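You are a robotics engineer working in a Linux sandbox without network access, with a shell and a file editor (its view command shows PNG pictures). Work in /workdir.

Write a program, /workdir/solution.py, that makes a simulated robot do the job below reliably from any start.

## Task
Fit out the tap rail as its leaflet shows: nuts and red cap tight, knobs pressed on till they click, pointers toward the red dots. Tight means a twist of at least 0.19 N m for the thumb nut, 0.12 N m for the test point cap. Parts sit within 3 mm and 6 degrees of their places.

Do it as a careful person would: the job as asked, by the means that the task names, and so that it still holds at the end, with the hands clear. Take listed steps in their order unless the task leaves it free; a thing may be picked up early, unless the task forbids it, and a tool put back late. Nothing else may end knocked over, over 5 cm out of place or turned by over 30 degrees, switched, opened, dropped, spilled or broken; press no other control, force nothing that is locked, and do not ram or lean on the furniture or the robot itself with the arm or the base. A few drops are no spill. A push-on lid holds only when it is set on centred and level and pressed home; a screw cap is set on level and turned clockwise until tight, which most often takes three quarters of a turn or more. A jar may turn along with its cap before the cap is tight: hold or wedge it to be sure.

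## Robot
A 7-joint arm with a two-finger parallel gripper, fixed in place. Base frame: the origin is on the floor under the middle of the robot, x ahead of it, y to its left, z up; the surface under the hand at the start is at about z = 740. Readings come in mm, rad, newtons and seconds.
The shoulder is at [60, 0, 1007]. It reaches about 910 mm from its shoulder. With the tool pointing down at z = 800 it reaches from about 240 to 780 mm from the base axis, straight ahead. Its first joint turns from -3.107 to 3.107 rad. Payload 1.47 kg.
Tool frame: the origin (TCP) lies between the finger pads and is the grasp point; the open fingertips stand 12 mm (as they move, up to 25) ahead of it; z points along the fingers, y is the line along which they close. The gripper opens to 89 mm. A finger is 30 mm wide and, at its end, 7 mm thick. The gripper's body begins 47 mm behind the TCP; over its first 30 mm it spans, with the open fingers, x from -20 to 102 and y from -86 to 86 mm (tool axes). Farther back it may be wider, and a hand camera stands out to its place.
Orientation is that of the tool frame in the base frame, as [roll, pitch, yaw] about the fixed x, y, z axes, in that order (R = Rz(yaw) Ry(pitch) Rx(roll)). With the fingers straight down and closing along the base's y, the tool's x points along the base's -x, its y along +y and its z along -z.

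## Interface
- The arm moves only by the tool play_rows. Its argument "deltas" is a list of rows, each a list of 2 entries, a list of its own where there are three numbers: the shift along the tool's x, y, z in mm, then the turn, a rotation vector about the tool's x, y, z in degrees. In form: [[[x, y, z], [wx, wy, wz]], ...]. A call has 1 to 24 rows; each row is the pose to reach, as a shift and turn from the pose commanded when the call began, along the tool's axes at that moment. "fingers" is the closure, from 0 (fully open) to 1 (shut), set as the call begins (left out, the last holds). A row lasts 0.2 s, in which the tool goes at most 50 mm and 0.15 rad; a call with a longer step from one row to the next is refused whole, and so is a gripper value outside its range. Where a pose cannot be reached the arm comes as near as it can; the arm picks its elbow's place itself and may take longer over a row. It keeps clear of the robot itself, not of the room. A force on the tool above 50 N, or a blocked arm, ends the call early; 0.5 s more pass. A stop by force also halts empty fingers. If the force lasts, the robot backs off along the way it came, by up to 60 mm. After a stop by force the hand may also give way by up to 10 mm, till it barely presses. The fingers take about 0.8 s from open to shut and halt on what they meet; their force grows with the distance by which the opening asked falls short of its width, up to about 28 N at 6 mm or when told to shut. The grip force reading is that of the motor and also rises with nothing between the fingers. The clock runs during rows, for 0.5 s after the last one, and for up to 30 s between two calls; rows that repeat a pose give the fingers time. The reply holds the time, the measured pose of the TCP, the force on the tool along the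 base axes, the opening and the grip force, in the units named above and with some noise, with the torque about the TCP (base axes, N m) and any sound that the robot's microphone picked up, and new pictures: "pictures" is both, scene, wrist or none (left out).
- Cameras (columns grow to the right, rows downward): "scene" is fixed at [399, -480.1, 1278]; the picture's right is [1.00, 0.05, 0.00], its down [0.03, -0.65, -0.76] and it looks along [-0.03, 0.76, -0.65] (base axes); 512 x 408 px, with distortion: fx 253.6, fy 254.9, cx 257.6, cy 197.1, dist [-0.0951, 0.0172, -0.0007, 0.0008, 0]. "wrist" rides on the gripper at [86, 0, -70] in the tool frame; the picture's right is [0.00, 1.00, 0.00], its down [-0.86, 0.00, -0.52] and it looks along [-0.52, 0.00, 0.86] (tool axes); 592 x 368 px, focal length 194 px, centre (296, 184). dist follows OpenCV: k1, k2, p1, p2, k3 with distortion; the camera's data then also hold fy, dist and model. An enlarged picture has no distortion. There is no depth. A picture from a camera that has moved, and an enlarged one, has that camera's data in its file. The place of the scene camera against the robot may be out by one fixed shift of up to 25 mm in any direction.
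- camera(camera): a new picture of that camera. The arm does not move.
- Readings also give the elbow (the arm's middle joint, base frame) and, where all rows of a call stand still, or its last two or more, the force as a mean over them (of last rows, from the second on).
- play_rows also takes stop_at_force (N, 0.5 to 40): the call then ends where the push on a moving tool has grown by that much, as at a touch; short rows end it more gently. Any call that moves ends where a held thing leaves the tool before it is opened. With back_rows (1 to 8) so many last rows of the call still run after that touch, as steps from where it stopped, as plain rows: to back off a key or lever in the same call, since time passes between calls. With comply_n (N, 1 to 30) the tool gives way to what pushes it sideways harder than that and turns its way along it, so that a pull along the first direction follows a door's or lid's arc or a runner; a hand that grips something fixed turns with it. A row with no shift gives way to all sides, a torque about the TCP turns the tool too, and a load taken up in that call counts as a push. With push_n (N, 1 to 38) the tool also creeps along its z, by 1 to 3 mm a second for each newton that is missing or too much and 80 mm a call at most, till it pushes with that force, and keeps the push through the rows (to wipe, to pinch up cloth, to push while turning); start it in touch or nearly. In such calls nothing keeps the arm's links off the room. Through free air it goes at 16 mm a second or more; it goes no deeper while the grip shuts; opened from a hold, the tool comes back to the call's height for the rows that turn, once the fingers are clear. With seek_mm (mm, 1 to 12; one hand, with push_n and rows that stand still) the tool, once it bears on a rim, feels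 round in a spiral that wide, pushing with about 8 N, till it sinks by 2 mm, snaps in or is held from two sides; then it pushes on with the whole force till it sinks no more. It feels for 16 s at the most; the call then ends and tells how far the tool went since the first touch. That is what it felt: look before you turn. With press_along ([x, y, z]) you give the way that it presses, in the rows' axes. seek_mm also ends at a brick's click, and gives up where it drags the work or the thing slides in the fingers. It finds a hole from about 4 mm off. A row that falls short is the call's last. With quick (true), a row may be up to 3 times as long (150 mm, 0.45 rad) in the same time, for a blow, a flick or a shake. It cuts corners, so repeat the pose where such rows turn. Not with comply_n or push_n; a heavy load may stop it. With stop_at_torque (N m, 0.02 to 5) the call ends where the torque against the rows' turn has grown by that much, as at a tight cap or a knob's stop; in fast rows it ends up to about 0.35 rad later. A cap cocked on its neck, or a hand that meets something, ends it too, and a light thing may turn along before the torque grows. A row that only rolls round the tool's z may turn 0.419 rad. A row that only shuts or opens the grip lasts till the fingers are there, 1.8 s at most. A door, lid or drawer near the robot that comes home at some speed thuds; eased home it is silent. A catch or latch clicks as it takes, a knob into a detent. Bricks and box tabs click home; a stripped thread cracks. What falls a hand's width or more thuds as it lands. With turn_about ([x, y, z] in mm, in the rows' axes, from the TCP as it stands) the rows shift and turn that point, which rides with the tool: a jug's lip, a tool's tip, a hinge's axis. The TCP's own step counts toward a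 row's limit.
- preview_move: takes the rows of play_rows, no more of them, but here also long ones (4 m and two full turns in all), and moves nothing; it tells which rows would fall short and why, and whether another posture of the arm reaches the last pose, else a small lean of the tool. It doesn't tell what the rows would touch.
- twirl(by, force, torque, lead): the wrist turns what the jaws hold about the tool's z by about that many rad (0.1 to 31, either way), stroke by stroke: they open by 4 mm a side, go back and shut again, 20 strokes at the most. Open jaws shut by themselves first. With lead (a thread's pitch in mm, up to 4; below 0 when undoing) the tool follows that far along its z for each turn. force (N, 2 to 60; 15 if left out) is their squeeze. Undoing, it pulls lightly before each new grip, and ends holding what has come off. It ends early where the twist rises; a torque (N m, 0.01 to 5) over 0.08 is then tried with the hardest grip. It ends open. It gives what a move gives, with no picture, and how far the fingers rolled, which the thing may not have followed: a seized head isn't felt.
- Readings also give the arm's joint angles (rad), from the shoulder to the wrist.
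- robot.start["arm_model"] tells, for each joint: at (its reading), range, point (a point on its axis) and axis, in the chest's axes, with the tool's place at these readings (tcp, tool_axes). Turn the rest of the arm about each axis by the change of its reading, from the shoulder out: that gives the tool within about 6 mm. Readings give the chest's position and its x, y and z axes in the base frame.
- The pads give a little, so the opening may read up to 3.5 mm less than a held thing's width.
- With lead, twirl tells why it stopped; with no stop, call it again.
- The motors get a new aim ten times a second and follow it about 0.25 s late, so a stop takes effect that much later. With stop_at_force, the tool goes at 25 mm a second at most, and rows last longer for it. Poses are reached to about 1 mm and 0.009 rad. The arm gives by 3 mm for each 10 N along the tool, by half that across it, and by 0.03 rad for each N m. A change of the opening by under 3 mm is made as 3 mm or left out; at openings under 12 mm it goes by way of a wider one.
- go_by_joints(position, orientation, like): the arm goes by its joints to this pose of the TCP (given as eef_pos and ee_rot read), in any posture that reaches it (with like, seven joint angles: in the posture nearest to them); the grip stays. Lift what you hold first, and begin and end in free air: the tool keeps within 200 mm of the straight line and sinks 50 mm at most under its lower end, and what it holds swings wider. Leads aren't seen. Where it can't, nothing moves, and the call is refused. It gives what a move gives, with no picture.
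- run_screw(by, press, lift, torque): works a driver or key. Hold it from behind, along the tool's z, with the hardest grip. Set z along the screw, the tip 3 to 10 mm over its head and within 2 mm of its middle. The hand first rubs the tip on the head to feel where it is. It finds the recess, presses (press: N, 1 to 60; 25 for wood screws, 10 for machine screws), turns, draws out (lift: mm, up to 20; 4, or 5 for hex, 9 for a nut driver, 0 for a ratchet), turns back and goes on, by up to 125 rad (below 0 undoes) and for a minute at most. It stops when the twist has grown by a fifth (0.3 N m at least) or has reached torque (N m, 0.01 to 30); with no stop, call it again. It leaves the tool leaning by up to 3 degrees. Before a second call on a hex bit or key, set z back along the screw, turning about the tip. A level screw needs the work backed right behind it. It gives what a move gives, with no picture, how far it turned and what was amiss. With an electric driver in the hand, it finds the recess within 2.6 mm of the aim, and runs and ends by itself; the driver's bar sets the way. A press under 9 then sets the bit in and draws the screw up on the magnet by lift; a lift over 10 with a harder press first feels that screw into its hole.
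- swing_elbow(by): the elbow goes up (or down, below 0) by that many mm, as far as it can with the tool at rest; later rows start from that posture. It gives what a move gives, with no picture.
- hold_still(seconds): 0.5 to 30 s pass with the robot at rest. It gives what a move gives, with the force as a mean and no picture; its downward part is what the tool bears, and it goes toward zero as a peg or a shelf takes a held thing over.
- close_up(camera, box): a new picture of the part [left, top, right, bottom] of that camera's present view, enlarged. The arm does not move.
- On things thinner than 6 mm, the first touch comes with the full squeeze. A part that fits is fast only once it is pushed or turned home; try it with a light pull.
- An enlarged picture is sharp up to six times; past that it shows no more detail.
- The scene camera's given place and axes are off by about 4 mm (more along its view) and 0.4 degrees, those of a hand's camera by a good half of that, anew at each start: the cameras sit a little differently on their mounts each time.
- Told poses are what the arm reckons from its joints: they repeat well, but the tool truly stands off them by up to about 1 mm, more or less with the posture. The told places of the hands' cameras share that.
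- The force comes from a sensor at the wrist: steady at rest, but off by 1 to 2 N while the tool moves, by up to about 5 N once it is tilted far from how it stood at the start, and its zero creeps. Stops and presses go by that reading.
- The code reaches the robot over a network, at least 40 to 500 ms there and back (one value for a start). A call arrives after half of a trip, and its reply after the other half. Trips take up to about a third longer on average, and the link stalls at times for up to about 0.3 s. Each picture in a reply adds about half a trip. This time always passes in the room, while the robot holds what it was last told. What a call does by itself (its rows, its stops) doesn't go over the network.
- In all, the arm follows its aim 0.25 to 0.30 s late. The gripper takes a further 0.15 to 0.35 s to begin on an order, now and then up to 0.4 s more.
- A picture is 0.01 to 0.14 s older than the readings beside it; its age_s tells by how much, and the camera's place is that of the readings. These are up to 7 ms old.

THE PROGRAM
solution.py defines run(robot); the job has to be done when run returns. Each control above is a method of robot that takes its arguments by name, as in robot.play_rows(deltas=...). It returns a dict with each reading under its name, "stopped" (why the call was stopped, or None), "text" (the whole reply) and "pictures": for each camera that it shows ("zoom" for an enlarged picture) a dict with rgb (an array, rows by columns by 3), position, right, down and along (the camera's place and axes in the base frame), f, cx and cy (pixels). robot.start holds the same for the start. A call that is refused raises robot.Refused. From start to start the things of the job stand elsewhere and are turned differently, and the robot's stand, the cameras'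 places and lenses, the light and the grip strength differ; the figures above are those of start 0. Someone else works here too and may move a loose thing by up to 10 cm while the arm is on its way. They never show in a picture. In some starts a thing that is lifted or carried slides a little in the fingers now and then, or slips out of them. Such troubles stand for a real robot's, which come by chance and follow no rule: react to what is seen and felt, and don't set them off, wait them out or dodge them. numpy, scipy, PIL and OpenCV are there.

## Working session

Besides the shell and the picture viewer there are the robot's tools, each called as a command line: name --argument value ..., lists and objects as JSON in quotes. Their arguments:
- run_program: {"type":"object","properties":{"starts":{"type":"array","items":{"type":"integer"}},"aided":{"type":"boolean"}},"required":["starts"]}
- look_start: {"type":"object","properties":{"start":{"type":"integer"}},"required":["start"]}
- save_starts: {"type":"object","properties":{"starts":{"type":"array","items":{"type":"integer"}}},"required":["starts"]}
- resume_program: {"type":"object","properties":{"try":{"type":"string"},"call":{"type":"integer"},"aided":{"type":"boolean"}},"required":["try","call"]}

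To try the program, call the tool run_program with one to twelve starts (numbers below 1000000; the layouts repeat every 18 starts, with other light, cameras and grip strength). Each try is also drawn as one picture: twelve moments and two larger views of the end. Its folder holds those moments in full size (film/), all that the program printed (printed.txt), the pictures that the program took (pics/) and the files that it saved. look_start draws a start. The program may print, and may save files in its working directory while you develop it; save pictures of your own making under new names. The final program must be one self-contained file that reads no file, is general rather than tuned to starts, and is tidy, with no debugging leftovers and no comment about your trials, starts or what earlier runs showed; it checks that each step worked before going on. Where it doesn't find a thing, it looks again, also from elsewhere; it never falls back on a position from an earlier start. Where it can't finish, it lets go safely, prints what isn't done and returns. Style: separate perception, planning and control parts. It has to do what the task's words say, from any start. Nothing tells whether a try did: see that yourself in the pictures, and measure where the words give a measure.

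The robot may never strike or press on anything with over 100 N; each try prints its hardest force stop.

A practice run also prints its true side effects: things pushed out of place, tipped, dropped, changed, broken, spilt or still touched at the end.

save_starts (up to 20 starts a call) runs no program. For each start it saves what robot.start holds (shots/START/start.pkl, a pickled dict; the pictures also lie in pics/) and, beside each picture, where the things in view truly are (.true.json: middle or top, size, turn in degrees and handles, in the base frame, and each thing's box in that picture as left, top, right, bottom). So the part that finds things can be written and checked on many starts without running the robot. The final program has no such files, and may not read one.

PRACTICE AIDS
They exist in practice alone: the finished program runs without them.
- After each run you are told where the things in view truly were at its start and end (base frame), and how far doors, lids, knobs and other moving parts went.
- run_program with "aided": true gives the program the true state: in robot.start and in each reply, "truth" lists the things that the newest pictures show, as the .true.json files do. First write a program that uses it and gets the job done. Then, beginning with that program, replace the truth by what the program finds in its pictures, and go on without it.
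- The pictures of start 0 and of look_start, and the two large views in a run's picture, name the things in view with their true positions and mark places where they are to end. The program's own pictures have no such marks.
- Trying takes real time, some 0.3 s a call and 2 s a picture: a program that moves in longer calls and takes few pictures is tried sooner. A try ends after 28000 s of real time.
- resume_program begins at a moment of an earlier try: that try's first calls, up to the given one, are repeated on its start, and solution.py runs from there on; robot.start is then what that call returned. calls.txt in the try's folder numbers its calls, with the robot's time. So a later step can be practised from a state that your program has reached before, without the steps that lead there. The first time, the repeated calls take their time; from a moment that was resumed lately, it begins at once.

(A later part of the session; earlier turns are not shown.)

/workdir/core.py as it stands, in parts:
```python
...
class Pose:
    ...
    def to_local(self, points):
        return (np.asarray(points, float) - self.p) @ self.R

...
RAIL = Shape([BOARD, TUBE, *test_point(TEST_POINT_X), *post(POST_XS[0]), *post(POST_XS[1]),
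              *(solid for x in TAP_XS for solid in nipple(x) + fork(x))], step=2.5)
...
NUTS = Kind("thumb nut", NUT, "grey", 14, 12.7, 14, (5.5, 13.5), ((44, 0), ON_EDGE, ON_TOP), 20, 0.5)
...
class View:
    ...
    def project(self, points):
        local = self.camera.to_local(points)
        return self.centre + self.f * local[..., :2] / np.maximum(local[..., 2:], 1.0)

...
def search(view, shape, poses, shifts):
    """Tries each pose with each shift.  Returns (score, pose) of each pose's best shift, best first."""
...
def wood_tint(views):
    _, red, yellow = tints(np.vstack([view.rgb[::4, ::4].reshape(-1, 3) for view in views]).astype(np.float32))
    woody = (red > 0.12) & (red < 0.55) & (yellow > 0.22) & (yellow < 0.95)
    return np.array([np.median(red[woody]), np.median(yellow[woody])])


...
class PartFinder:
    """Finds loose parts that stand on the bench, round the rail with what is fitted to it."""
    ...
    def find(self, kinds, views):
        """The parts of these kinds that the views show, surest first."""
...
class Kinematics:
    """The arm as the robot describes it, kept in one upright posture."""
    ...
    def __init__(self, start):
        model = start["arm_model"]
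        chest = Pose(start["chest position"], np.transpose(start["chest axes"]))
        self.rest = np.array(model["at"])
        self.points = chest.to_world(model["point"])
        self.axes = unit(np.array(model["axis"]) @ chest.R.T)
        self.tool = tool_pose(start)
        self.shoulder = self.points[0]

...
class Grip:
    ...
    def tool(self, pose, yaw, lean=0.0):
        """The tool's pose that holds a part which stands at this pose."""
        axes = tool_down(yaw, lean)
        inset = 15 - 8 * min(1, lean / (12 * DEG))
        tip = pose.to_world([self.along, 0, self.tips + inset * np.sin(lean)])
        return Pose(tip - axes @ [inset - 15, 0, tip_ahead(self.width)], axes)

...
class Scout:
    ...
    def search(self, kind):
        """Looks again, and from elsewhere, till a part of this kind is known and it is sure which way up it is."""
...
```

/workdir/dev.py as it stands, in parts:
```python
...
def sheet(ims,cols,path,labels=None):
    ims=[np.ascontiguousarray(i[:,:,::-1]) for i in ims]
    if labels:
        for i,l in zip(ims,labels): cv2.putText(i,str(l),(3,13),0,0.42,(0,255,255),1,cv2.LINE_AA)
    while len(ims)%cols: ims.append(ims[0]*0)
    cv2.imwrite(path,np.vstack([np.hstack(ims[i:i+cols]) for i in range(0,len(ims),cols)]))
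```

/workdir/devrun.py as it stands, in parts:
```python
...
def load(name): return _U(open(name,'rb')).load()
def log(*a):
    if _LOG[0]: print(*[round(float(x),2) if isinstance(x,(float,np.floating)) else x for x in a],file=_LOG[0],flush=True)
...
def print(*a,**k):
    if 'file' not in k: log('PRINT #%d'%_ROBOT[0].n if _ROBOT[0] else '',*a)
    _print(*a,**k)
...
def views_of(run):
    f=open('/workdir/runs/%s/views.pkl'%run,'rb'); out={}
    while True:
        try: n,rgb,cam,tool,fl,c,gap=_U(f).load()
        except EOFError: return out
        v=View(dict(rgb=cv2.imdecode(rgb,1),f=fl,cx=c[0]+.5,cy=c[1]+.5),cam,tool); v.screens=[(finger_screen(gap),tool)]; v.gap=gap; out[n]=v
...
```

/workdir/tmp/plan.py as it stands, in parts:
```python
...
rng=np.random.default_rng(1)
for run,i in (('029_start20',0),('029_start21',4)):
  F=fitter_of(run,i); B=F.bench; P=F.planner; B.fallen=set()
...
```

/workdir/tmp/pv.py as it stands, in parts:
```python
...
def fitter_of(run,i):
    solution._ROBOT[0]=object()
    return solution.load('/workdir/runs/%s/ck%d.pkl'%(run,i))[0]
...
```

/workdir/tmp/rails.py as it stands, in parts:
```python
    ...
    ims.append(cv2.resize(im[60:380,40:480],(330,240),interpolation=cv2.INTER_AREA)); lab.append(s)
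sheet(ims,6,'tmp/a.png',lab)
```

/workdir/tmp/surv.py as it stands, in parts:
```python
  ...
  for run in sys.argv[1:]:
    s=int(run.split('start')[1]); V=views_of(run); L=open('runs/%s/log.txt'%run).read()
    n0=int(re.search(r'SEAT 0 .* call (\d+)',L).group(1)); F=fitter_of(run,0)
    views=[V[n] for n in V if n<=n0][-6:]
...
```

```bash
cd /workdir; cat > tmp/t.py <<'E'
from tmp.pv import *
from tmp.surv import truth
import re
st=pickle.load(open('shots/18/start.pkl','rb')); K=Kinematics(st)
print(st['arm_model']['range']); print(K.tool.to_local(K.points)); print(K.axes@K.tool.R); print(K.rest)
ims=[]
for run in ('029_start20','029_start21','029_start23','029_start28','029_start19'):
    V=views_of(run); L=open('runs/%s/log.txt'%run).read()
    n0=int(re.search(r'SEAT 0 .* call (\d+)',L).group(1)); F=fitter_of(run,0)
    views=[V[n] for n in V if n<=n0][-6:]
    f=PartFinder(F.bench.rail,RAIL,wood_tint(views)); parts=f.find([NUTS],views)
    for p in parts[2:]:
        v=min(views,key=lambda v:np.linalg.norm(v.project(p.middle)-v.size/2)); c=v.project(p.middle)
        M=np.array([[2,0,150-2*c[0]],[0,2,120-2*c[1]]]); im=cv2.warpAffine(v.rgb,M,(300,240)); cv2.circle(im,(150,120),30,(0,255,0)); ims.append(im)
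sheet(ims,6,'tmp/a.png')
E
./py tmp/t.py
```

```text
[[-3.05433, 3.05433], [-2.02458, 2.05949], [-3.05433, 3.05433], [-0.05236, 3.15905], [-3.05433, 3.05433], [-1.65806, 3.10669], [-3.05433, 3.05433]]
[[ 320.55  -92.52   61.05]
 [ 320.55  -92.52   61.05]
 [ 388.09 -261.17 -168.85]
 [ 346.48 -242.47 -194.84]
 [  59.05  -47.49 -246.63]
 [  59.05  -47.49 -246.63]
 [   0.04    0.14 -149.6 ]]
[[ 0.    0.   -1.  ]
 [ 0.93  0.37  0.  ]
 [ 0.23 -0.58 -0.78]
 [ 0.57  0.74 -0.37]
 [-0.78  0.63  0.06]
 [ 0.63  0.78  0.  ]
 [ 0.   -0.    1.  ]]
[ 1.19 -0.67 -0.65  2.2  -0.38  1.51 -2.46]
```

View /workdir/tmp/a.png

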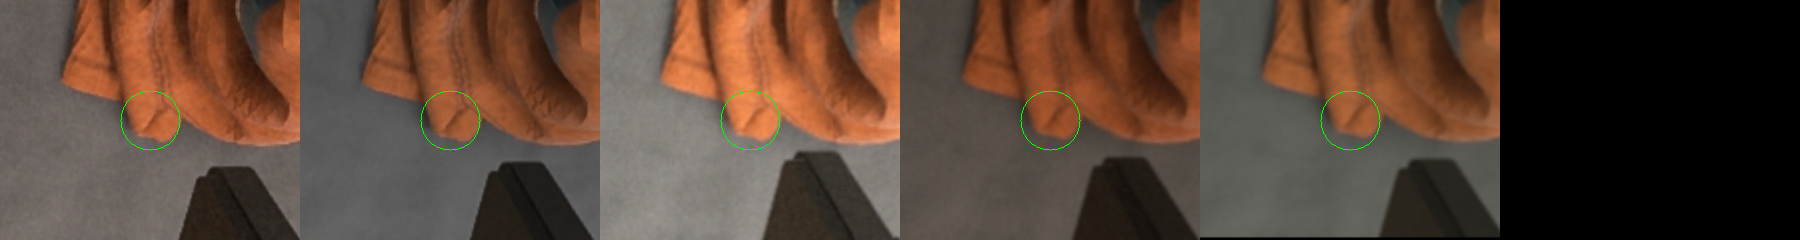

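```bash
cd /workdir && ls && wc -l src/*.py && cat mkcore mkexp && cat devrun.py exp.py
```

```text
core.py
dev.py
devrun.py
exp.py
lastpics
lib0.py
lib1.py
mkcore
mkexp
mont.py
pics
py
runs
shots
solution.py
src
start0
tmp
   89 src/00_head.py
  153 src/10_solids.py
  137 src/12_things.py
  185 src/20_view.py
  112 src/24_rail.py
  298 src/26_parts.py
  166 src/30_arm_model.py
  243 src/34_plans.py
  170 src/40_arm.py
  149 src/42_scout.py
  162 src/43_handler.py
  197 src/44_job.py
 2061 total
#!/bin/bash
cd /workdir; cat src/[0-4]*.py > core.py
#!/bin/bash
cd /workdir; ./mkcore; cat core.py devrun.py exp.py > solution.py; python3 -c "import solution"


# ---- development harness ----
import pickle, os, io, time as _time
np.set_printoptions(precision=2, suppress=True, linewidth=170)
_ROBOT=[None]; _LOG=[None]
class _P(pickle.Pickler):
    def persistent_id(self, o):
        if o is _ROBOT[0] and o is not None: return 'robot'
        for i,k in enumerate(KINDS):
            if o is k: return 'k%d'%i
        for i,k in enumerate(SEATS):
            if o is k: return 's%d'%i
        if isinstance(o,type) and globals().get(o.__name__) is o and o.__module__==__name__: return 'c'+o.__name__
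class _U(pickle.Unpickler):
    def persistent_load(self, i):
        return _ROBOT[0] if i=='robot' else {'k':KINDS,'s':SEATS}[i[0]][int(i[1:])] if i[0] in 'ks' else globals()[i[1:]]
def dump(o,name):
    with open(name,'wb') as f: _P(f).dump(o)
def load(name): return _U(open(name,'rb')).load()
def log(*a):
    if _LOG[0]: print(*[round(float(x),2) if isinstance(x,(float,np.floating)) else x for x in a],file=_LOG[0],flush=True)
class Spy:
    def __init__(s,robot,n=0): s._r=robot; s.start=robot.start; s.Refused=robot.Refused; s.n=n; s.t=0
    def __getattr__(s,name):
        f=getattr(s._r,name)
        def g(**k):
            try: r=f(**k)
            except s.Refused as e:
                s.n+=1; log('    REFUSED',name,str(e)[:150]); raise
            s.n+=1; s.t=r.get('time',s.t)
            st=r.get('stopped')
            if st and 'as was asked' not in st and 'torque asked' not in st: log('    STOP #%d'%s.n,name,st[:200])
            if r.get('heard'): log('    HEARD #%d'%s.n,r['heard'])
            if 'seek_mm' in k: log('    SEEK',r['text'].split('chest axes')[1].split('\n',1)[1:])
            return r
        return g
def _wrap(owner,name,show):
    f=owner[name] if isinstance(owner,dict) else getattr(owner,name)
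    def g(*a,**k):
        r=f(*a,**k)
        if _LOG[0]: log('  ',name,*show(r,*a,**k))
        return r
    if isinstance(owner,dict): owner[name]=g
    else: setattr(owner,name,g)
_G=globals(); _LV=[0]
def _held(r,v,k,e):
    s,p=refine([v],k.shape,r[1],np.array([3,1,3,.1,.1,0 if k.turned else .05]),r[1].R)
    d=e.inverse()@p
    return r[0],v.tool.R.T@(r[1].p-e.p),wrap(r[1].yaw-e.yaw)/DEG,'| free',s,v.tool.R.T@(p.p-e.p),v.tool.R.T@rotvec_of(p.R@e.R.T)/DEG
_wrap(_G,'sight_held',_held)
_wrap(_G,'sight_pin',lambda r,v,a,p,rail:(r.p-rail.p,))
_wrap(_G,'sight_seated',lambda r,v,s,rail:(r[0],r[1].p-s.pose.p,r[1].yaw/DEG))
_wrap(_G,'calibrate',lambda r,v,rail:(len(v),r[1].p,r[1].yaw/DEG,r[2]))
_wrap(_G,'fit_rail',lambda r,v,g:(r[0],r[1].p))
def _parts(b): return ['%s %.2f %.0f,%.0f;'%(p.kind.name[:7],p.score,*p.pose.p[:2]) for p in b.parts]
_wrap(Scout,'survey',lambda r,s,n:(n,*_parts(s.bench)))
_wrap(Scout,'look_at',lambda r,s,p:(p.kind.name,p.pose.p[:2],'->',*((r[1].score,r[1].pose.p-p.pose.p,wrap(r[1].pose.yaw-p.pose.yaw,p.kind.period or 1e-9)/DEG) if r[1] else ('GONE',))))
_wrap(Planner,'next_move',lambda r,s,k,g:('none',) if r is None else (r.part.kind.name,'direct' if r.goal is g else 'RELOCATE to %s'%r.goal.p,'grip',GRIPS[r.part.kind].index(r.grip),'lean',round(180-r.take.tilt/DEG),'clear',hand_clearance(s.bench.obstacles(r.part),r.take,r.grip.width+r.grip.room),hand_clearance(s.bench.clutter,r.take,r.grip.width+r.grip.room)))
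_wrap(Handler,'grasp',lambda r,s,m,v:('gap',s.arm.gap,s.arm.reading['gripper_force'],s.in_hand.p,'foot z',(m.take@s.in_hand).p[2]-s.bench.level))
_wrap(Arm,'press',lambda r,s,f,fl,till_click=False:(f,'over floor',r-fl,'left',s.force))
_wrap(Arm,'twist',lambda r,s,t:(r,))
_wrap(Arm,'twirl',lambda r,s,*a:(r[1],(r[0] or '')[:30],s.pose.p[2]))
_wrap(Fitter,'insert',lambda r,s,seat,h:(r.p-seat.pose.p,))
_complete=Fitter.complete
def complete(self,seat):
    i=SEATS.index(seat); R=_ROBOT[0]
    self.handler.scout.scene=None
    dump((self,R.n),'ck%d.pkl'%i); log('SEAT',i,seat.name,'call',R.n,'t',R.t,'real',round(_time.time()-_T0[0]),'j',self.arm.joints)
    _complete(self,seat)
Fitter.complete=complete
_print=print
def print(*a,**k):
    if 'file' not in k: log('PRINT #%d'%_ROBOT[0].n if _ROBOT[0] else '',*a)
    _print(*a,**k)
_look=HandCamera.look
def look_and_keep(self,target,zoom):
    v=_look(self,target,zoom)
    with open('views.pkl','ab') as f: _P(f).dump((_ROBOT[0].n,cv2.imencode('.png',v.rgb)[1],v.camera,v.tool,v.f,v.centre,self.arm.gap))
    return v
HandCamera.look=look_and_keep
def views_of(run):
    f=open('/workdir/runs/%s/views.pkl'%run,'rb'); out={}
    while True:
        try: n,rgb,cam,tool,fl,c,gap=_U(f).load()
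        except EOFError: return out
        v=View(dict(rgb=cv2.imdecode(rgb,1),f=fl,cx=c[0]+.5,cy=c[1]+.5),cam,tool); v.screens=[(finger_screen(gap),tool)]; v.gap=gap; out[n]=v
_run=run; _T0=[0]; RESUME=None; LAST=19
def resumed(R):
    fitter,R.n=load('/workdir/runs/%s/ck%d.pkl'%RESUME); return fitter
def run(robot):
    R=_ROBOT[0]=Spy(robot); _LOG[0]=open('log.txt','w'); _T0[0]=_time.time()
    if not RESUME or not robot.start['time']: return _run(R)
    fitter=resumed(R)
    try:
        for seat in SEATS[RESUME[1]:LAST]: fitter.complete(seat)
    except Setback as e: print('Stopped',e)
    fitter.handler.empty_hand(); fitter.handler.scout.rise()
Fitter.ATTEMPTS=3
_fetch=Handler.fetch
def fetch(self,kind,goal):
    try: _fetch(self,kind,goal)
    except Setback as e:
        if 'could be picked' in str(e) or 'was found' in str(e): raise SystemExit
        raise
Handler.fetch=fetch
_r2=run
def run(robot):
    try: _r2(robot)
    except SystemExit: print('aborted')
```

```bash
cd /workdir && cat src/00_head.py src/10_solids.py src/12_things.py
```

```text
"""Fits out the tap rail as its leaflet shows.

Order: red cap, three seals, three taps, three spark switches, the control
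panel, two thumb nuts, three bezels, three knobs.

The file has five parts: geometry, the shapes of the things, perception,
planning and control.  Lengths are in mm, angles in rad, forces in N.
"""
from copy import copy
from dataclasses import dataclass, replace
from functools import cached_property
from itertools import chain, product

import cv2
import numpy as np
from scipy.optimize import least_squares
from scipy.spatial import cKDTree
from scipy.spatial.transform import Rotation

# =============================================================================
# Geometry
# =============================================================================

UP = np.array([0.0, 0.0, 1.0])
DEG = np.pi / 180


def unit(v):
    return v / np.maximum(np.linalg.norm(v, axis=-1, keepdims=True), 1e-9)


def wrap(angle, period=2 * np.pi):
    return (angle + period / 2) % period - period / 2


def turn(rotvec):
    return cv2.Rodrigues(np.array(rotvec, float))[0]


def rotvec_of(matrix):
    return Rotation.from_matrix(matrix).as_rotvec()


def heading(angle):
    return np.array([np.cos(angle), np.sin(angle), 0.0])


def bearing_of(vector):
    return np.arctan2(vector[1], vector[0])


class Pose:
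    """A rigid placement: origin p, axes in the columns of R."""

    def __init__(self, p=(0, 0, 0), R=None):
        self.p = np.array(p, float)
        self.R = np.eye(3) if R is None else np.array(R, float)

    @staticmethod
    def upright(p, yaw=0.0):
        return Pose(p, turn(UP * yaw))

    def __matmul__(self, other):
        return Pose(self.p + self.R @ other.p, self.R @ other.R)

    def inverse(self):
        return Pose(-self.R.T @ self.p, self.R.T)

    def to_world(self, points):
        return np.asarray(points, float) @ self.R.T + self.p

    def to_local(self, points):
        return (np.asarray(points, float) - self.p) @ self.R

    def shifted(self, shift):
        return Pose(self.p + shift, self.R)

    def raised(self, height):
        return self.shifted(UP * height)

    @property
    def yaw(self):
        return bearing_of(self.R[:, 0])

    @property
    def tilt(self):
        return np.arccos(np.clip(self.R[2, 2], -1, 1))


# =============================================================================
# Shapes
# =============================================================================


def polyline_samples(corners, step):
    """Points and tangents along an open polyline, leaving out its corners."""
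    points, tangents = [], []
    for a, b in zip(corners[:-1], corners[1:]):
        n = max(1, int(round(np.linalg.norm(b - a) / step)))
        points.append(a + np.outer((np.arange(n) + 0.5) / n, b - a))
        tangents.append(np.tile(unit(b - a), (n, 1)))
    return np.vstack(points), np.vstack(tangents)


def circle_samples(radius, z, step):
    n = max(12, int(2 * np.pi * radius / step))
    t = np.arange(n) * 2 * np.pi / n
    c, s = np.cos(t), np.sin(t)
    return np.c_[radius * c, radius * s, np.full(n, z)], np.c_[-s, c, np.zeros(n)]


def joined(samples):
    return tuple(np.vstack(x) for x in zip(*samples))


class Lathe:
    """A turned solid.  outer and bore list (radius, z) with z rising."""

    def __init__(self, outer, bore=None, at=Pose(), smooth=()):
        self.outer, self.at = np.array(outer, float), at
        self.bore = None if bore is None else np.array(bore, float)
        rims = [rim for i, rim in enumerate(outer) if i not in smooth] + list(bore or [])
        self.rims = [rim for rim in rims if rim[0] > 0]

    def edges(self, eye, step):
        found = [circle_samples(r, z, step) for r, z in self.rims]
        distance, bearing = np.hypot(*eye[:2]), bearing_of(eye)
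        for (r0, z0), (r1, z1) in zip(self.outer[:-1], self.outer[1:]):
            if z1 - z0 < 2:
                continue
            grazing = (r0 + (r1 - r0) * (eye[2] - z0) / (z1 - z0)) / max(distance, 1e-6)
            for side in (-1, 1) if abs(grazing) < 1 else ():
                out = heading(bearing + side * np.arccos(grazing))
                found.append(polyline_samples([out * r0 + UP * z0, out * r1 + UP * z1], step))
        return joined(found)

    def holds(self, points, skin):
        r, z = np.hypot(points[..., 0], points[..., 1]), points[..., 2]
        inside = (z > self.outer[0, 1] + skin) & (z < self.outer[-1, 1] - skin)
        inside &= r < np.interp(z, self.outer[:, 1], self.outer[:, 0]) - skin
        if self.bore is not None:
            inside &= r > np.interp(z, self.bore[:, 1], self.bore[:, 0], -1, -1) + skin
        return inside


class Prism:
    """A convex outline (counter-clockwise) drawn out from z0 to z1."""

    def __init__(self, outline, z0, z1, at=Pose()):
        self.outline, self.z0, self.z1, self.at = np.array(outline, float), z0, z1, at
        sides = unit(np.roll(self.outline, -1, 0) - self.outline)
        self.normals = np.c_[sides[:, 1], -sides[:, 0]]
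        self.offsets = (self.normals * self.outline).sum(1)

    def edges(self, eye, step):
        ring = np.vstack([self.outline, self.outline[:1]])
        found = [polyline_samples(np.c_[ring, np.full(len(ring), z)], step) for z in (self.z0, self.z1)]
        if self.z1 - self.z0 > 2:
            found += [polyline_samples(np.array([[x, y, self.z0], [x, y, self.z1]]), step)
                      for x, y in self.outline]
        return joined(found)

    def holds(self, points, skin):
        inside = (points[..., 2] > self.z0 + skin) & (points[..., 2] < self.z1 - skin)
        return inside & (points[..., :2] @ self.normals.T < self.offsets - skin).all(-1)


class Mark:
    """A closed outline printed on a face: it shows, and hides nothing."""

    def __init__(self, outline, z, at=Pose()):
        ring = np.array(list(outline) + [outline[0]], float)
        self.ring, self.at = np.c_[ring, np.full(len(ring), z)], at

    def edges(self, eye, step):
        return polyline_samples(self.ring, step)

    def holds(self, points, skin):
        return np.zeros(points.shape[:-1], bool)


def rectangle(x0, x1, y0, y1):
    return [(x0, y0), (x1, y0), (x1, y1), (x0, y1)]


def polygon(radius, sides, phase=0.0, x=0.0, y=0.0):
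    t = phase + np.arange(sides) * 2 * np.pi / sides
    return list(zip(x + radius * np.cos(t), y + radius * np.sin(t)))


def box(x0, x1, y0, y1, z0, z1, at=Pose()):
    return Prism(rectangle(x0, x1, y0, y1), z0, z1, at)


class Shape:
    """A thing made of solids, each at its place in the thing's frame."""

    RAY_STEPS = np.r_[0.5, 1, 1.5, 2.2, 3:20:1.5, 20:90:3.0]

    def __init__(self, solids, step=1.2):
        self.solids, self.step = solids, step

    def holds(self, points, skin=0.0):
        inside = np.zeros(points.shape[:-1], bool)
        for solid in self.solids:
            inside |= solid.holds(solid.at.to_local(points), skin)
        return inside

    def hides(self, points, eye, skin=0.15):
        rays = points[:, None] + unit(eye - points)[:, None] * self.RAY_STEPS[:, None]
        return self.holds(rays, skin).any(1)

    def visible_edges(self, eye, coarseness=1.0):
        """Points on the edges that the eye sees, and their tangents."""
        found = []
        for solid in self.solids:
            points, tangents = solid.edges(solid.at.to_local(eye), self.step * coarseness)
            found.append((solid.at.to_world(points), tangents @ solid.at.R.T))
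        points, tangents = joined(found)
        seen = ~self.hides(points, eye)
        return points[seen], tangents[seen]

    def placed(self, pose):
        """The solids of this shape, moved to a pose."""
        solids = [copy(solid) for solid in self.solids]
        for solid in solids:
            solid.at = pose @ solid.at
        return solids

    @cached_property
    def summits(self):
        """Points that cover the shape's upper surface."""
        found = []
        for solid in self.solids:
            rims = solid.edges(1000 * UP, 2.0)[0]
            low, high = rims.min(0), rims.max(0)
            x, y = np.meshgrid(np.arange(low[0], high[0], 4.0), np.arange(low[1], high[1], 4.0))
            top = np.c_[x.ravel(), y.ravel(), np.full(x.size, high[2] - 0.1)]
            found.append(solid.at.to_world(np.vstack([rims, top[solid.holds(top, 0)]])))
        return np.vstack(found)


# The rail's frame: origin on the bench under the middle nipple, x toward the
# test point, y toward the forks.  A part's frame: origin in the middle of its
# foot, axes as the rail's once the part is fitted.

TAP_XS = (-70.0, 0.0, 70.0)
POST_XS = (-112.0, 122.0)
TEST_POINT_X = 178.0
BOARD = box(-175, 205, -35, 52.5, 0, 10)
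TUBE = box(-160, 194, -11.5, 11.5, 10, 32)
ALONG_Y = turn([-np.pi / 2, 0, 0])


def nipple(x):
    return [Lathe([(4.35, 32), (4.35, 49.6), (3.0, 51.3)], [(2.05, 51.3)], Pose([x, 0, 0]))]


def fork(x):
    return [box(x - 11, x + 11, 30, 36, 10, 52.5), box(x - 11, x - 5.3, 30, 36, 52.5, 66),
            box(x + 5.3, x + 11, 30, 36, 52.5, 66)]


def post(x):
    return [Prism(polygon(7.55, 6, np.pi / 6), 32, 77.7, Pose([x, 0, 0])),
            Lathe([(2.85, 77.7), (2.85, 91.4), (2.05, 92.2)], at=Pose([x, 0, 0]))]


def test_point(x):
    return [Prism(polygon(10.2, 6, np.pi / 6), 32, 41, Pose([x, 0, 0])),
            Lathe([(4.9, 41), (4.9, 49.2), (3.95, 50.2)], at=Pose([x, 0, 0]))]


RAIL = Shape([BOARD, TUBE, *test_point(TEST_POINT_X), *post(POST_XS[0]), *post(POST_XS[1]),
              *(solid for x in TAP_XS for solid in nipple(x) + fork(x))], step=2.5)

CAP = Shape([Lathe([(11.6, 0.1), (11.6, 14.4), (10.8, 15.2)], smooth=[1])], 0.8)
SEAL = Shape([Lathe([(9, 0.4), (9, 7.3), (8.4, 8)], [(4.85, 0), (4.85, 7.35), (5.5, 8)])], 0.7)
TAP_BODY = Shape([Lathe([(11.7, 0), (11.7, 12.3)]), box(-11.6, 11.6, -12.5, 12.5, 12.3, 25.5),
                  Lathe([(3.9, 25.5), (3.9, 70.9), (2.5, 72.3)])])
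TAP = Shape([*TAP_BODY.solids,
             Prism(polygon(7, 6, np.pi / 6), 12.5, 22.6, Pose([0, 0, 18.1], ALONG_Y)),
             Lathe([(4.35, 22.6), (4.35, 40.6)], [(2.2, 40.6)], Pose([0, 0, 18.1], ALONG_Y))])
SWITCH = Shape([box(-15.35, 15.35, -12.85, 12.85, 3.9, 12.85), Mark(polygon(4.65, 20), 12.85),
                box(-15.35, -13.4, -12.85, 12.85, 0, 3.9), box(13.4, 15.35, -12.85, 12.85, 0, 3.9)], 0.9)
RED_DOTS = np.array([(x, 23.35, 10.5) for x in TAP_XS])
PANEL_FACE = Shape([*(Mark(polygon(5.65, 36, 0, x), 10.5) for x in TAP_XS),
                    *(Mark(polygon(3.7, 24, 0, x), 10.5) for x in POST_XS),
                    *(Mark(polygon(3.0, 16, 0, x, y), z) for x, y, z in RED_DOTS)])
PANEL = Shape([box(-130, 140, -27, 27, 8, 10.5), box(-130, 140, -27, -25, 0, 8), box(-130, 140, 25, 27, 0, 8),
               *PANEL_FACE.solids], 4.0)
NUT = Shape([Lathe([(7.5, 0), (7.5, 5.4), (13, 5.41), (13, 13.35), (12.35, 14)],
                   [(3.3, 0), (3.3, 13.35), (3.95, 14)])], 0.8)
BEZEL = Shape([Lathe([(18.5, 0.8), (18.5, 6.8), (17.5, 8)], [(4.6, 0), (4.6, 6.8), (5.45, 8)])], 1.0)
KNOB = Shape([Lathe([(17, 0.2), (17, 24.1), (15.2, 25.3)], smooth=[2])], 1.0)
POINTER = Shape([Mark(rectangle(-1.5, 1.5, 0.8, 15.6), 26)], 0.5)


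@dataclass(frozen=True, eq=False)
class Kind:
    """A sort of loose part."""

    name: str
    shape: Shape
    colour: str
    face: float           # height of the face by which it is found
    radius: float         # of that face
    height: float
    band: tuple           # the heights between which the fingers may grip it
    rests: tuple          # how it may lie after a fall: its tilt and its turn about its own axis, in degrees
    steady: float         # the tilt, in degrees, from which it comes to stand by itself
    sure: float           # the share of its edges that has to show
    period: float = 0.0   # the turn after which it looks the same; 0 if any turn will do
    turned: bool = True   # whether its outline is the same from all sides

    @property
    def core(self):
        """The middle of its bulk."""
        return min(self.face, self.height / 2) * UP


ON_EDGE, ON_TOP = (90, 0), (180, 0)
CAPS = Kind("red cap", CAP, "red", 15, 11.2, 15.2, (1, 14), (ON_EDGE, ON_TOP), 31, 0.4)
SEALS = Kind("seal", SEAL, "green", 8, 8.8, 8, (0.5, 7.5), (ON_EDGE,), 35, 0.45)
TAPS = Kind("tap", TAP, "brass", 22, 13, 72.3, (30, 66), ((95, 0), (95, 90), (95, 180)), 4, 0.3, 2 * np.pi, False)
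SWITCHES = Kind("spark switch", SWITCH, "blue", 12.85, 14, 12.85, (4, 12.5), (ON_EDGE, (90, 90), ON_TOP), 31, 0.45,
                np.pi, False)
PANELS = Kind("control panel", PANEL, "grey", 10.5, 27, 10.5, (0, 10.5), (), 0, 0.53, 2 * np.pi, False)
NUTS = Kind("thumb nut", NUT, "grey", 14, 12.7, 14, (5.5, 13.5), ((44, 0), ON_EDGE, ON_TOP), 20, 0.5)
BEZELS = Kind("bezel", BEZEL, "grey", 8, 18, 8, (0.5, 7.5), (ON_EDGE,), 35, 0.5)
KNOBS = Kind("knob", KNOB, "grey", 24.5, 16.6, 26, (1, 24), (ON_EDGE, ON_TOP), 31, 0.5, 2 * np.pi)
KINDS = (CAPS, SEALS, TAPS, SWITCHES, PANELS, NUTS, BEZELS, KNOBS)

# The twist (N m) that makes a threaded part tight.
TIGHT = {CAPS: 0.12, NUTS: 0.19}


@dataclass(frozen=True, eq=False)
class Seat:
    """Where a part belongs on the rail."""

    kind: Kind
    x: float
    z: float       # of the part's foot when it is home
    entry: float   # of the part's foot when it meets its pin
    pin: Shape     # what it goes on to

    @property
    def pose(self):
        return Pose([self.x, 0, self.z])

    @property
    def depth(self):
        return self.entry - self.z

    @property
    def name(self):
        return f"{self.kind.name} at x = {self.x:.0f} on the rail"


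SPINDLE_TOP = 113.7


def spindles(*xs):
    return Shape([Lathe([(3.9, SPINDLE_TOP - 22), (3.9, SPINDLE_TOP - 1.4), (2.5, SPINDLE_TOP)], at=Pose([x, 0, 0]))
                  for x in xs], 0.6)


# In the leaflet's order.
SEATS = [Seat(CAPS, TEST_POINT_X, 41.4, 50.2, Shape(test_point(TEST_POINT_X), 0.6)),
         *(Seat(SEALS, x, 33.2, 51.3, Shape(nipple(x), 0.6)) for x in TAP_XS),
         *(Seat(TAPS, x, 41.4, 51.3, Shape(nipple(x), 0.6)) for x in TAP_XS),
         *(Seat(SWITCHES, x, 63.3, SPINDLE_TOP - 3.9, spindles(x)) for x in TAP_XS),
         Seat(PANELS, 0, 70.9, SPINDLE_TOP - 8, spindles(*TAP_XS)),
         *(Seat(NUTS, x, 81.3, 92.2, Shape(post(x)[1:], 0.5)) for x in POST_XS),
         *(Seat(BEZELS, x, 81.5, SPINDLE_TOP, spindles(x)) for x in TAP_XS),
         *(Seat(KNOBS, x, 93.7, SPINDLE_TOP, spindles(x)) for x in TAP_XS)]
```

```bash
cd /workdir && cat src/20_view.py src/24_rail.py
```

```text
# =============================================================================
# Perception
# =============================================================================


def told_pose(picture):
    axes = np.c_[picture["right"], picture["down"], picture["along"]]
    return Pose(picture["position"], Rotation.from_matrix(axes).as_matrix())


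class View:
    """A picture with the pose of its camera (x right, y down, z along the view).

    screens lists the shapes, with their poses, that stand in front of what is looked for.
    """

    def __init__(self, picture, camera=None, tool=None):
        self.rgb = np.asarray(picture["rgb"])
        self.camera, self.tool = camera or told_pose(picture), tool
        self.f = picture["f"]
        self.centre = np.array([picture["cx"], picture["cy"]]) - 0.5
        self.size = np.array(self.rgb.shape[1::-1])
        self.screens = []

    def project(self, points):
        local = self.camera.to_local(points)
        return self.centre + self.f * local[..., :2] / np.maximum(local[..., 2:], 1.0)

    def shows(self, pixels, border=3):
        return ((pixels > border) & (pixels < self.size - 1 - border)).all(-1)

    def on_level(self, pixels, z):
        """Where the rays through these pixels meet the level z."""
        flat = (np.asarray(pixels, float) - self.centre) / self.f
        rays = np.concatenate([flat, np.ones(flat.shape[:-1] + (1,))], -1) @ self.camera.R.T
        return self.camera.p + rays * (z - self.camera.p[2]) / np.minimum(rays[..., 2:], -1e-3)

    def colours(self, points):
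        return sample(self.smooth, self.project(points))

    @cached_property
    def smooth(self):
        return cv2.GaussianBlur(self.rgb.astype(np.float32), (0, 0), 1.2)

    @cached_property
    def edges(self):
        return EdgeMap(self.rgb)


def sample(image, pixels):
    """Bilinear samples of an image at pixels of any shape."""
    shape = pixels.shape[:-1]
    flat = pixels.reshape(-1, 2).astype(np.float32)
    padded = np.resize(flat, (-(-len(flat) // 1024) * 1024, 2)).reshape(-1, 1024, 2)
    values = cv2.remap(image, padded, None, cv2.INTER_LINEAR, borderMode=cv2.BORDER_REPLICATE)
    return values.reshape((-1,) + image.shape[2:])[:len(flat)].reshape(shape + image.shape[2:])


class EdgeMap:
    """Colour gradients of a picture, in units of its grain."""

    BINS = 12
    CLEAR = 4.0

    def __init__(self, rgb):
        image = cv2.GaussianBlur(np.sqrt(rgb.astype(np.float32) + 6), (0, 0), 1.1)
        self.gx = cv2.Sobel(image, cv2.CV_32F, 1, 0)
        self.gy = cv2.Sobel(image, cv2.CV_32F, 0, 1)
        grain = np.percentile(np.sqrt((self.gx ** 2 + self.gy ** 2).sum(2)), 40) + 0.1
        self.gx /= grain
        self.gy /= grain
        self._maps = {}

    def strength(self, across, along):
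        """0 to 1: how clearly a gradient marks an edge that runs the expected way."""
        clear = np.maximum(across - 2 * along, 0)
        return clear / (clear + self.CLEAR ** 2)

    def crossings(self, pixels, normals, reach, keep=5):
        """The edges met along each normal: their offsets in pixels and their strengths."""
        offsets = np.arange(-reach - 1, reach + 1.1, 0.5)
        tangents = np.c_[-normals[:, 1], normals[:, 0]]
        line = pixels[:, None] + normals[:, None] * offsets[:, None]
        strip = line[:, :, None] + tangents[:, None, None] * np.array([-2.0, 0, 2])[:, None]
        gx, gy = sample(self.gx, strip).mean(2), sample(self.gy, strip).mean(2)
        nx, ny = normals[:, 0, None, None], normals[:, 1, None, None]
        across = ((gx * nx + gy * ny) ** 2).sum(2)
        along = ((gy * nx - gx * ny) ** 2).sum(2)
        before, here, after = across[:, :-2], across[:, 1:-1], across[:, 2:]
        weight = self.strength(here, along[:, 1:-1]) * ((here > before) & (here >= after))
        where = offsets[1:-1] + 0.25 * (after - before) / np.maximum(2 * here - before - after, 1e-6)
        best = np.argsort(-weight, 1)[:, :keep]
        return np.take_along_axis(where, best, 1), np.take_along_axis(weight, best, 1)

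    def by_direction(self, blur):
        """One map of nearby edge strength for each direction of the normal."""
        if blur not in self._maps:
            maps = []
            disc = cv2.getStructuringElement(cv2.MORPH_ELLIPSE, (2 * blur - 1, 2 * blur - 1))
            for angle in np.arange(self.BINS) * np.pi / self.BINS:
                c, s = np.float32(np.cos(angle)), np.float32(np.sin(angle))
                plain = self.strength(((self.gx * c + self.gy * s) ** 2).sum(2),
                                      ((self.gy * c - self.gx * s) ** 2).sum(2))
                maps.append(cv2.GaussianBlur(cv2.dilate(plain, disc), (0, 0), 0.7 * blur))
            self._maps[blur] = np.pad(np.array(maps), ((0, 0), (1, 1), (1, 1)))
        return self._maps[blur]


def outline_in(view, shape, pose, coarseness=1.0):
    """A shape's visible edge points (in its frame), their pixels and the normals there."""
    points, tangents = shape.visible_edges(pose.to_local(view.camera.p), coarseness)
    world = pose.to_world(points)
    pixels = view.project(world)
    along = unit(view.project(pose.to_world(points + 0.1 * tangents)) - pixels)
    keep = view.shows(pixels)
    for screen, place in view.screens:
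        keep &= ~screen.hides(place.to_local(world), place.to_local(view.camera.p), -0.5)
    return points[keep], pixels[keep], np.c_[-along[:, 1], along[:, 0]][keep]


def search(view, shape, poses, shifts):
    """Tries each pose with each shift.  Returns (score, pose) of each pose's best shift, best first."""
    spacing = np.sort(np.linalg.norm(shifts - shifts[len(shifts) // 2], axis=1))[min(1, len(shifts) - 1)]
    scale = view.f / np.linalg.norm(poses[0].p - view.camera.p)
    maps = view.edges.by_direction(int(np.clip(round(0.5 * spacing * scale), 1, 6)))
    results = []
    for pose in poses:
        points, _, normals = outline_in(view, shape, pose, 1.5)
        if len(points) < 12:
            continue
        bins = np.round(np.arctan2(normals[:, 1], normals[:, 0]) / np.pi * EdgeMap.BINS).astype(int)
        pixels = view.project(pose.to_world(points) + shifts[:, None])
        u, v = np.moveaxis(np.clip(np.round(pixels).astype(int) + 1, 0, view.size + 1), -1, 0)
        scores = maps[bins % EdgeMap.BINS, v, u].mean(1)
        results.append((scores.max(), pose.shifted(shifts[scores.argmax()])))
    return sorted(results, key=lambda result: -result[0])


def grid(first, second, reach, step):
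    """Shifts that fill a square spanned by two directions."""
    n = int(np.ceil(reach / step))
    a, b = np.meshgrid(*[np.arange(-n, n + 1) * step] * 2)
    return np.outer(a.ravel(), first) + np.outer(b.ravel(), second)


def refine(views, shape, pose, slack, axes=np.eye(3), prior=None, blur=3.0):
    """Pulls a shape's edges onto those in the views.  Returns (share of edges matched, pose).

    slack gives the spread about prior for three shifts (mm) and three turns (rad) along axes.
    """
    prior = prior or pose
    slack = np.maximum(slack, 1e-5)
    matched = 0.0
    for widths in (np.geomspace(blur, 1.5, 5), np.geomspace(1.5, 0.9, 5)):
        data = []
        for view in views:
            points, pixels, normals = outline_in(view, shape, pose)
            if len(points):
                data.append((view, points, pixels, normals,
                             *view.edges.crossings(pixels, normals, np.ceil(2.5 * widths[0]))))
        if not data:
            return 0.0, pose
        for width in widths:
            off_prior = np.r_[axes.T @ (pose.p - prior.p), axes.T @ rotvec_of(pose.R @ prior.R.T)]
            stiffness, pull, hits = np.diag(slack ** -2.0), -off_prior / slack ** 2, []
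            for view, points, pixels, normals, offsets, strengths in data:
                world = pose.to_world(points)
                now = view.project(world)
                gaps = offsets - ((now - pixels) * normals).sum(1)[:, None]
                near = strengths * np.exp(-0.5 * (gaps / width) ** 2)
                share = near / (near.sum(1, keepdims=True) + 0.25)
                nudges = [np.broadcast_to(a, world.shape) for a in axes.T]
                nudges += [np.cross(a, world - pose.p) for a in axes.T]
                jacobian = np.stack([((view.project(world + 1e-3 * n) - now) * normals).sum(1)
                                     for n in nudges], 1) / 1e-3
                trust = 0.15 / width ** 2
                stiffness = stiffness + trust * jacobian.T @ (jacobian * share.sum(1)[:, None])
                pull = pull + trust * jacobian.T @ (share * gaps).sum(1)
                hits.append((strengths * np.exp(-0.5 * (gaps / 1.5) ** 2)).max(1))
            step = np.linalg.solve(stiffness, pull)
            pose = Pose(pose.p + axes @ step[:3], turn(axes @ step[3:]) @ pose.R)
            matched = np.concatenate(hits).mean()
    return matched, pose


class Plan:
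    """A square grid of cells over the bench, in the axes of a pose."""

    def __init__(self, frame, xs, ys, cell):
        self.frame, self.cell = frame, cell
        x, y = np.meshgrid(np.arange(*xs, cell), np.arange(*ys, cell))
        self.points = frame.to_world(np.stack([x, y, np.zeros_like(x)], -1))

    @staticmethod
    def under(view, frame, cell):
        """The grid over the piece of bench that a view shows."""
        middle = frame.to_local(view.on_level(view.size / 2, frame.p[2]))
        corners = frame.to_local(view.on_level(view.size * np.array([(0, 0), (1, 0), (0, 1), (1, 1)]), frame.p[2]))
        low, high = np.maximum(corners.min(0), middle - 380), np.minimum(corners.max(0), middle + 380)
        return Plan(frame, (low[0], high[0]), (low[1], high[1]), cell)

    def picture(self, view, height=0.0):
        """The view as it falls on the level at this height, and where it covers the grid."""
        points = self.points + UP * height
        pixels = view.project(points)
        covered = view.shows(pixels) & (view.camera.to_local(points)[..., 2] > 10)
        fine = self.cell * view.f / abs(view.camera.p[2] - points[0, 0, 2])
        smooth = cv2.GaussianBlur(view.rgb.astype(np.float32), (0, 0), max(0.6, 0.35 * fine))
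        return sample(smooth, pixels), covered


def tints(rgb):
    """Log brightness, redness (red over green) and yellowness (green over blue)."""
    red, green, blue = np.moveaxis(np.log(rgb + 4.0), -1, 0)
    return (red + green + blue) / 3, red - green, green - blue


def guess_rails(view, bench_z, count):
    """Likely poses of the rail: long dark boards with bare wood on both sides."""
    plan = Plan(Pose([0, 0, bench_z]), (-950, 950), (-950, 950), 6.0)
    rgb, covered = plan.picture(view, 10)
    light, red, yellow = tints(rgb)
    wood = ((red > 0.18) & (red < 0.5) & (yellow > 0.3) & (yellow < 0.85) & covered).astype(np.float32)
    around = cv2.blur(light * wood, (41, 41)) / (cv2.blur(wood, (41, 41)) + 1e-3)
    dark = np.clip((around - light) / 0.4, 0, 1) * covered
    u, v = np.meshgrid(*[np.arange(-36, 37) * plan.cell] * 2)
    found = []
    for yaw in np.arange(0, 180, 4) * DEG:
        along, across = u * np.cos(yaw) + v * np.sin(yaw), v * np.cos(yaw) - u * np.sin(yaw)

        def mean(image, inside):
            return cv2.filter2D(image.astype(np.float32), -1, (inside / inside.sum()).astype(np.float32))

        long = abs(along) < 190
        score = mean(dark, long & (abs(across) < 44)) - mean(dark, (abs(along) < 215) & (abs(across) < 70)) * 0.8
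        for side in (-1, 1):
            score *= np.maximum(mean(wood * (1 - dark), long & (abs(side * across - 62) < 14)), 0) ** 0.5
        best = np.unravel_index(score.argmax(), score.shape)
        found.append((score[best], plan.points[best], yaw))
    guesses = []
    for score, middle, yaw in sorted(found, key=lambda f: -f[0]):
        if len(guesses) < count and all(np.linalg.norm(middle - g.p) > 80 for g in guesses):
            guesses.append(Pose.upright(middle, yaw))
    return guesses


def fit_rail(view, guess):
    """The rail's pose from a view from above, given a rough guess of its middle.  Returns (score, pose)."""
    board_middle = np.append(BOARD.outline.mean(0), 0)
    poses = [Pose.upright(guess.p - turn(UP * yaw) @ board_middle, yaw)
             for flip in (0, np.pi) for yaw in guess.yaw + flip + np.arange(-8, 9, 2) * DEG]
    results = search(view, RAIL, poses, grid(heading(guess.yaw), heading(guess.yaw + np.pi / 2), 70, 4))
    if not results:
        return 0.0, guess
    fits = [refine([view], RAIL, pose, np.array([8, 8, 3, 0, 0, 0.1]), blur=4) for _, pose in results[:3]]
    return max(fits, key=lambda fit: fit[0])


def calibrate(views, rail):
    """Finds how the camera sits off its assumed place, from the nipples seen from several sides.

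    Returns the camera's error, the rail's pose and the misfit that is left (mm).
    """
    sightings = []
    for view in views:
        across = view.camera.R
        results = search(view, RAIL, [rail], grid(across[:, 0], across[:, 1], 12, 1.0))
        if not results:
            continue
        _, seen = refine([view], RAIL, results[0][1], np.array([2, 2, 3, 0.005, 0.005, 0.01]), across, blur=4)
        for x in TAP_XS:
            tip = np.array([x, 0, 51.3])
            if view.shows(view.project(seen.to_world(tip)), 25):
                score, pose = refine([view], Shape(nipple(x), 0.6), seen, np.array([1, 1, 0, 0, 0, 0]), across)
                if score > 0.35:
                    sightings.append((view, tip, view.project(pose.to_world(tip))))
    if len(sightings) < 8:
        return Pose(), rail, np.inf
    spread = np.array([2.5] * 3 + [0.005] * 3 + [10, 10, 10, 0.001, 0.001, 0.05])

    def unpack(values):
        v = values * spread
        return Pose(v[:3], turn(v[3:6])), Pose(rail.p + v[6:9], turn(v[9:]) @ rail.R)

    def misfits(values):
        error, pose = unpack(values)
        gaps = []
        for view, tip, pixel in sightings:
            local = (view.camera @ error).to_local(pose.to_world(tip))
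            gaps.append(local[:2] - (pixel - view.centre) / view.f * local[2])
        return np.r_[np.ravel(gaps) / 0.2, values]

    best = least_squares(misfits, np.zeros(12), loss="soft_l1", f_scale=1.5)
    error, pose = unpack(best.x)
    return error, Pose.upright(pose.p, pose.yaw), 0.2 * np.percentile(abs(best.fun[:-12]), 75)
```

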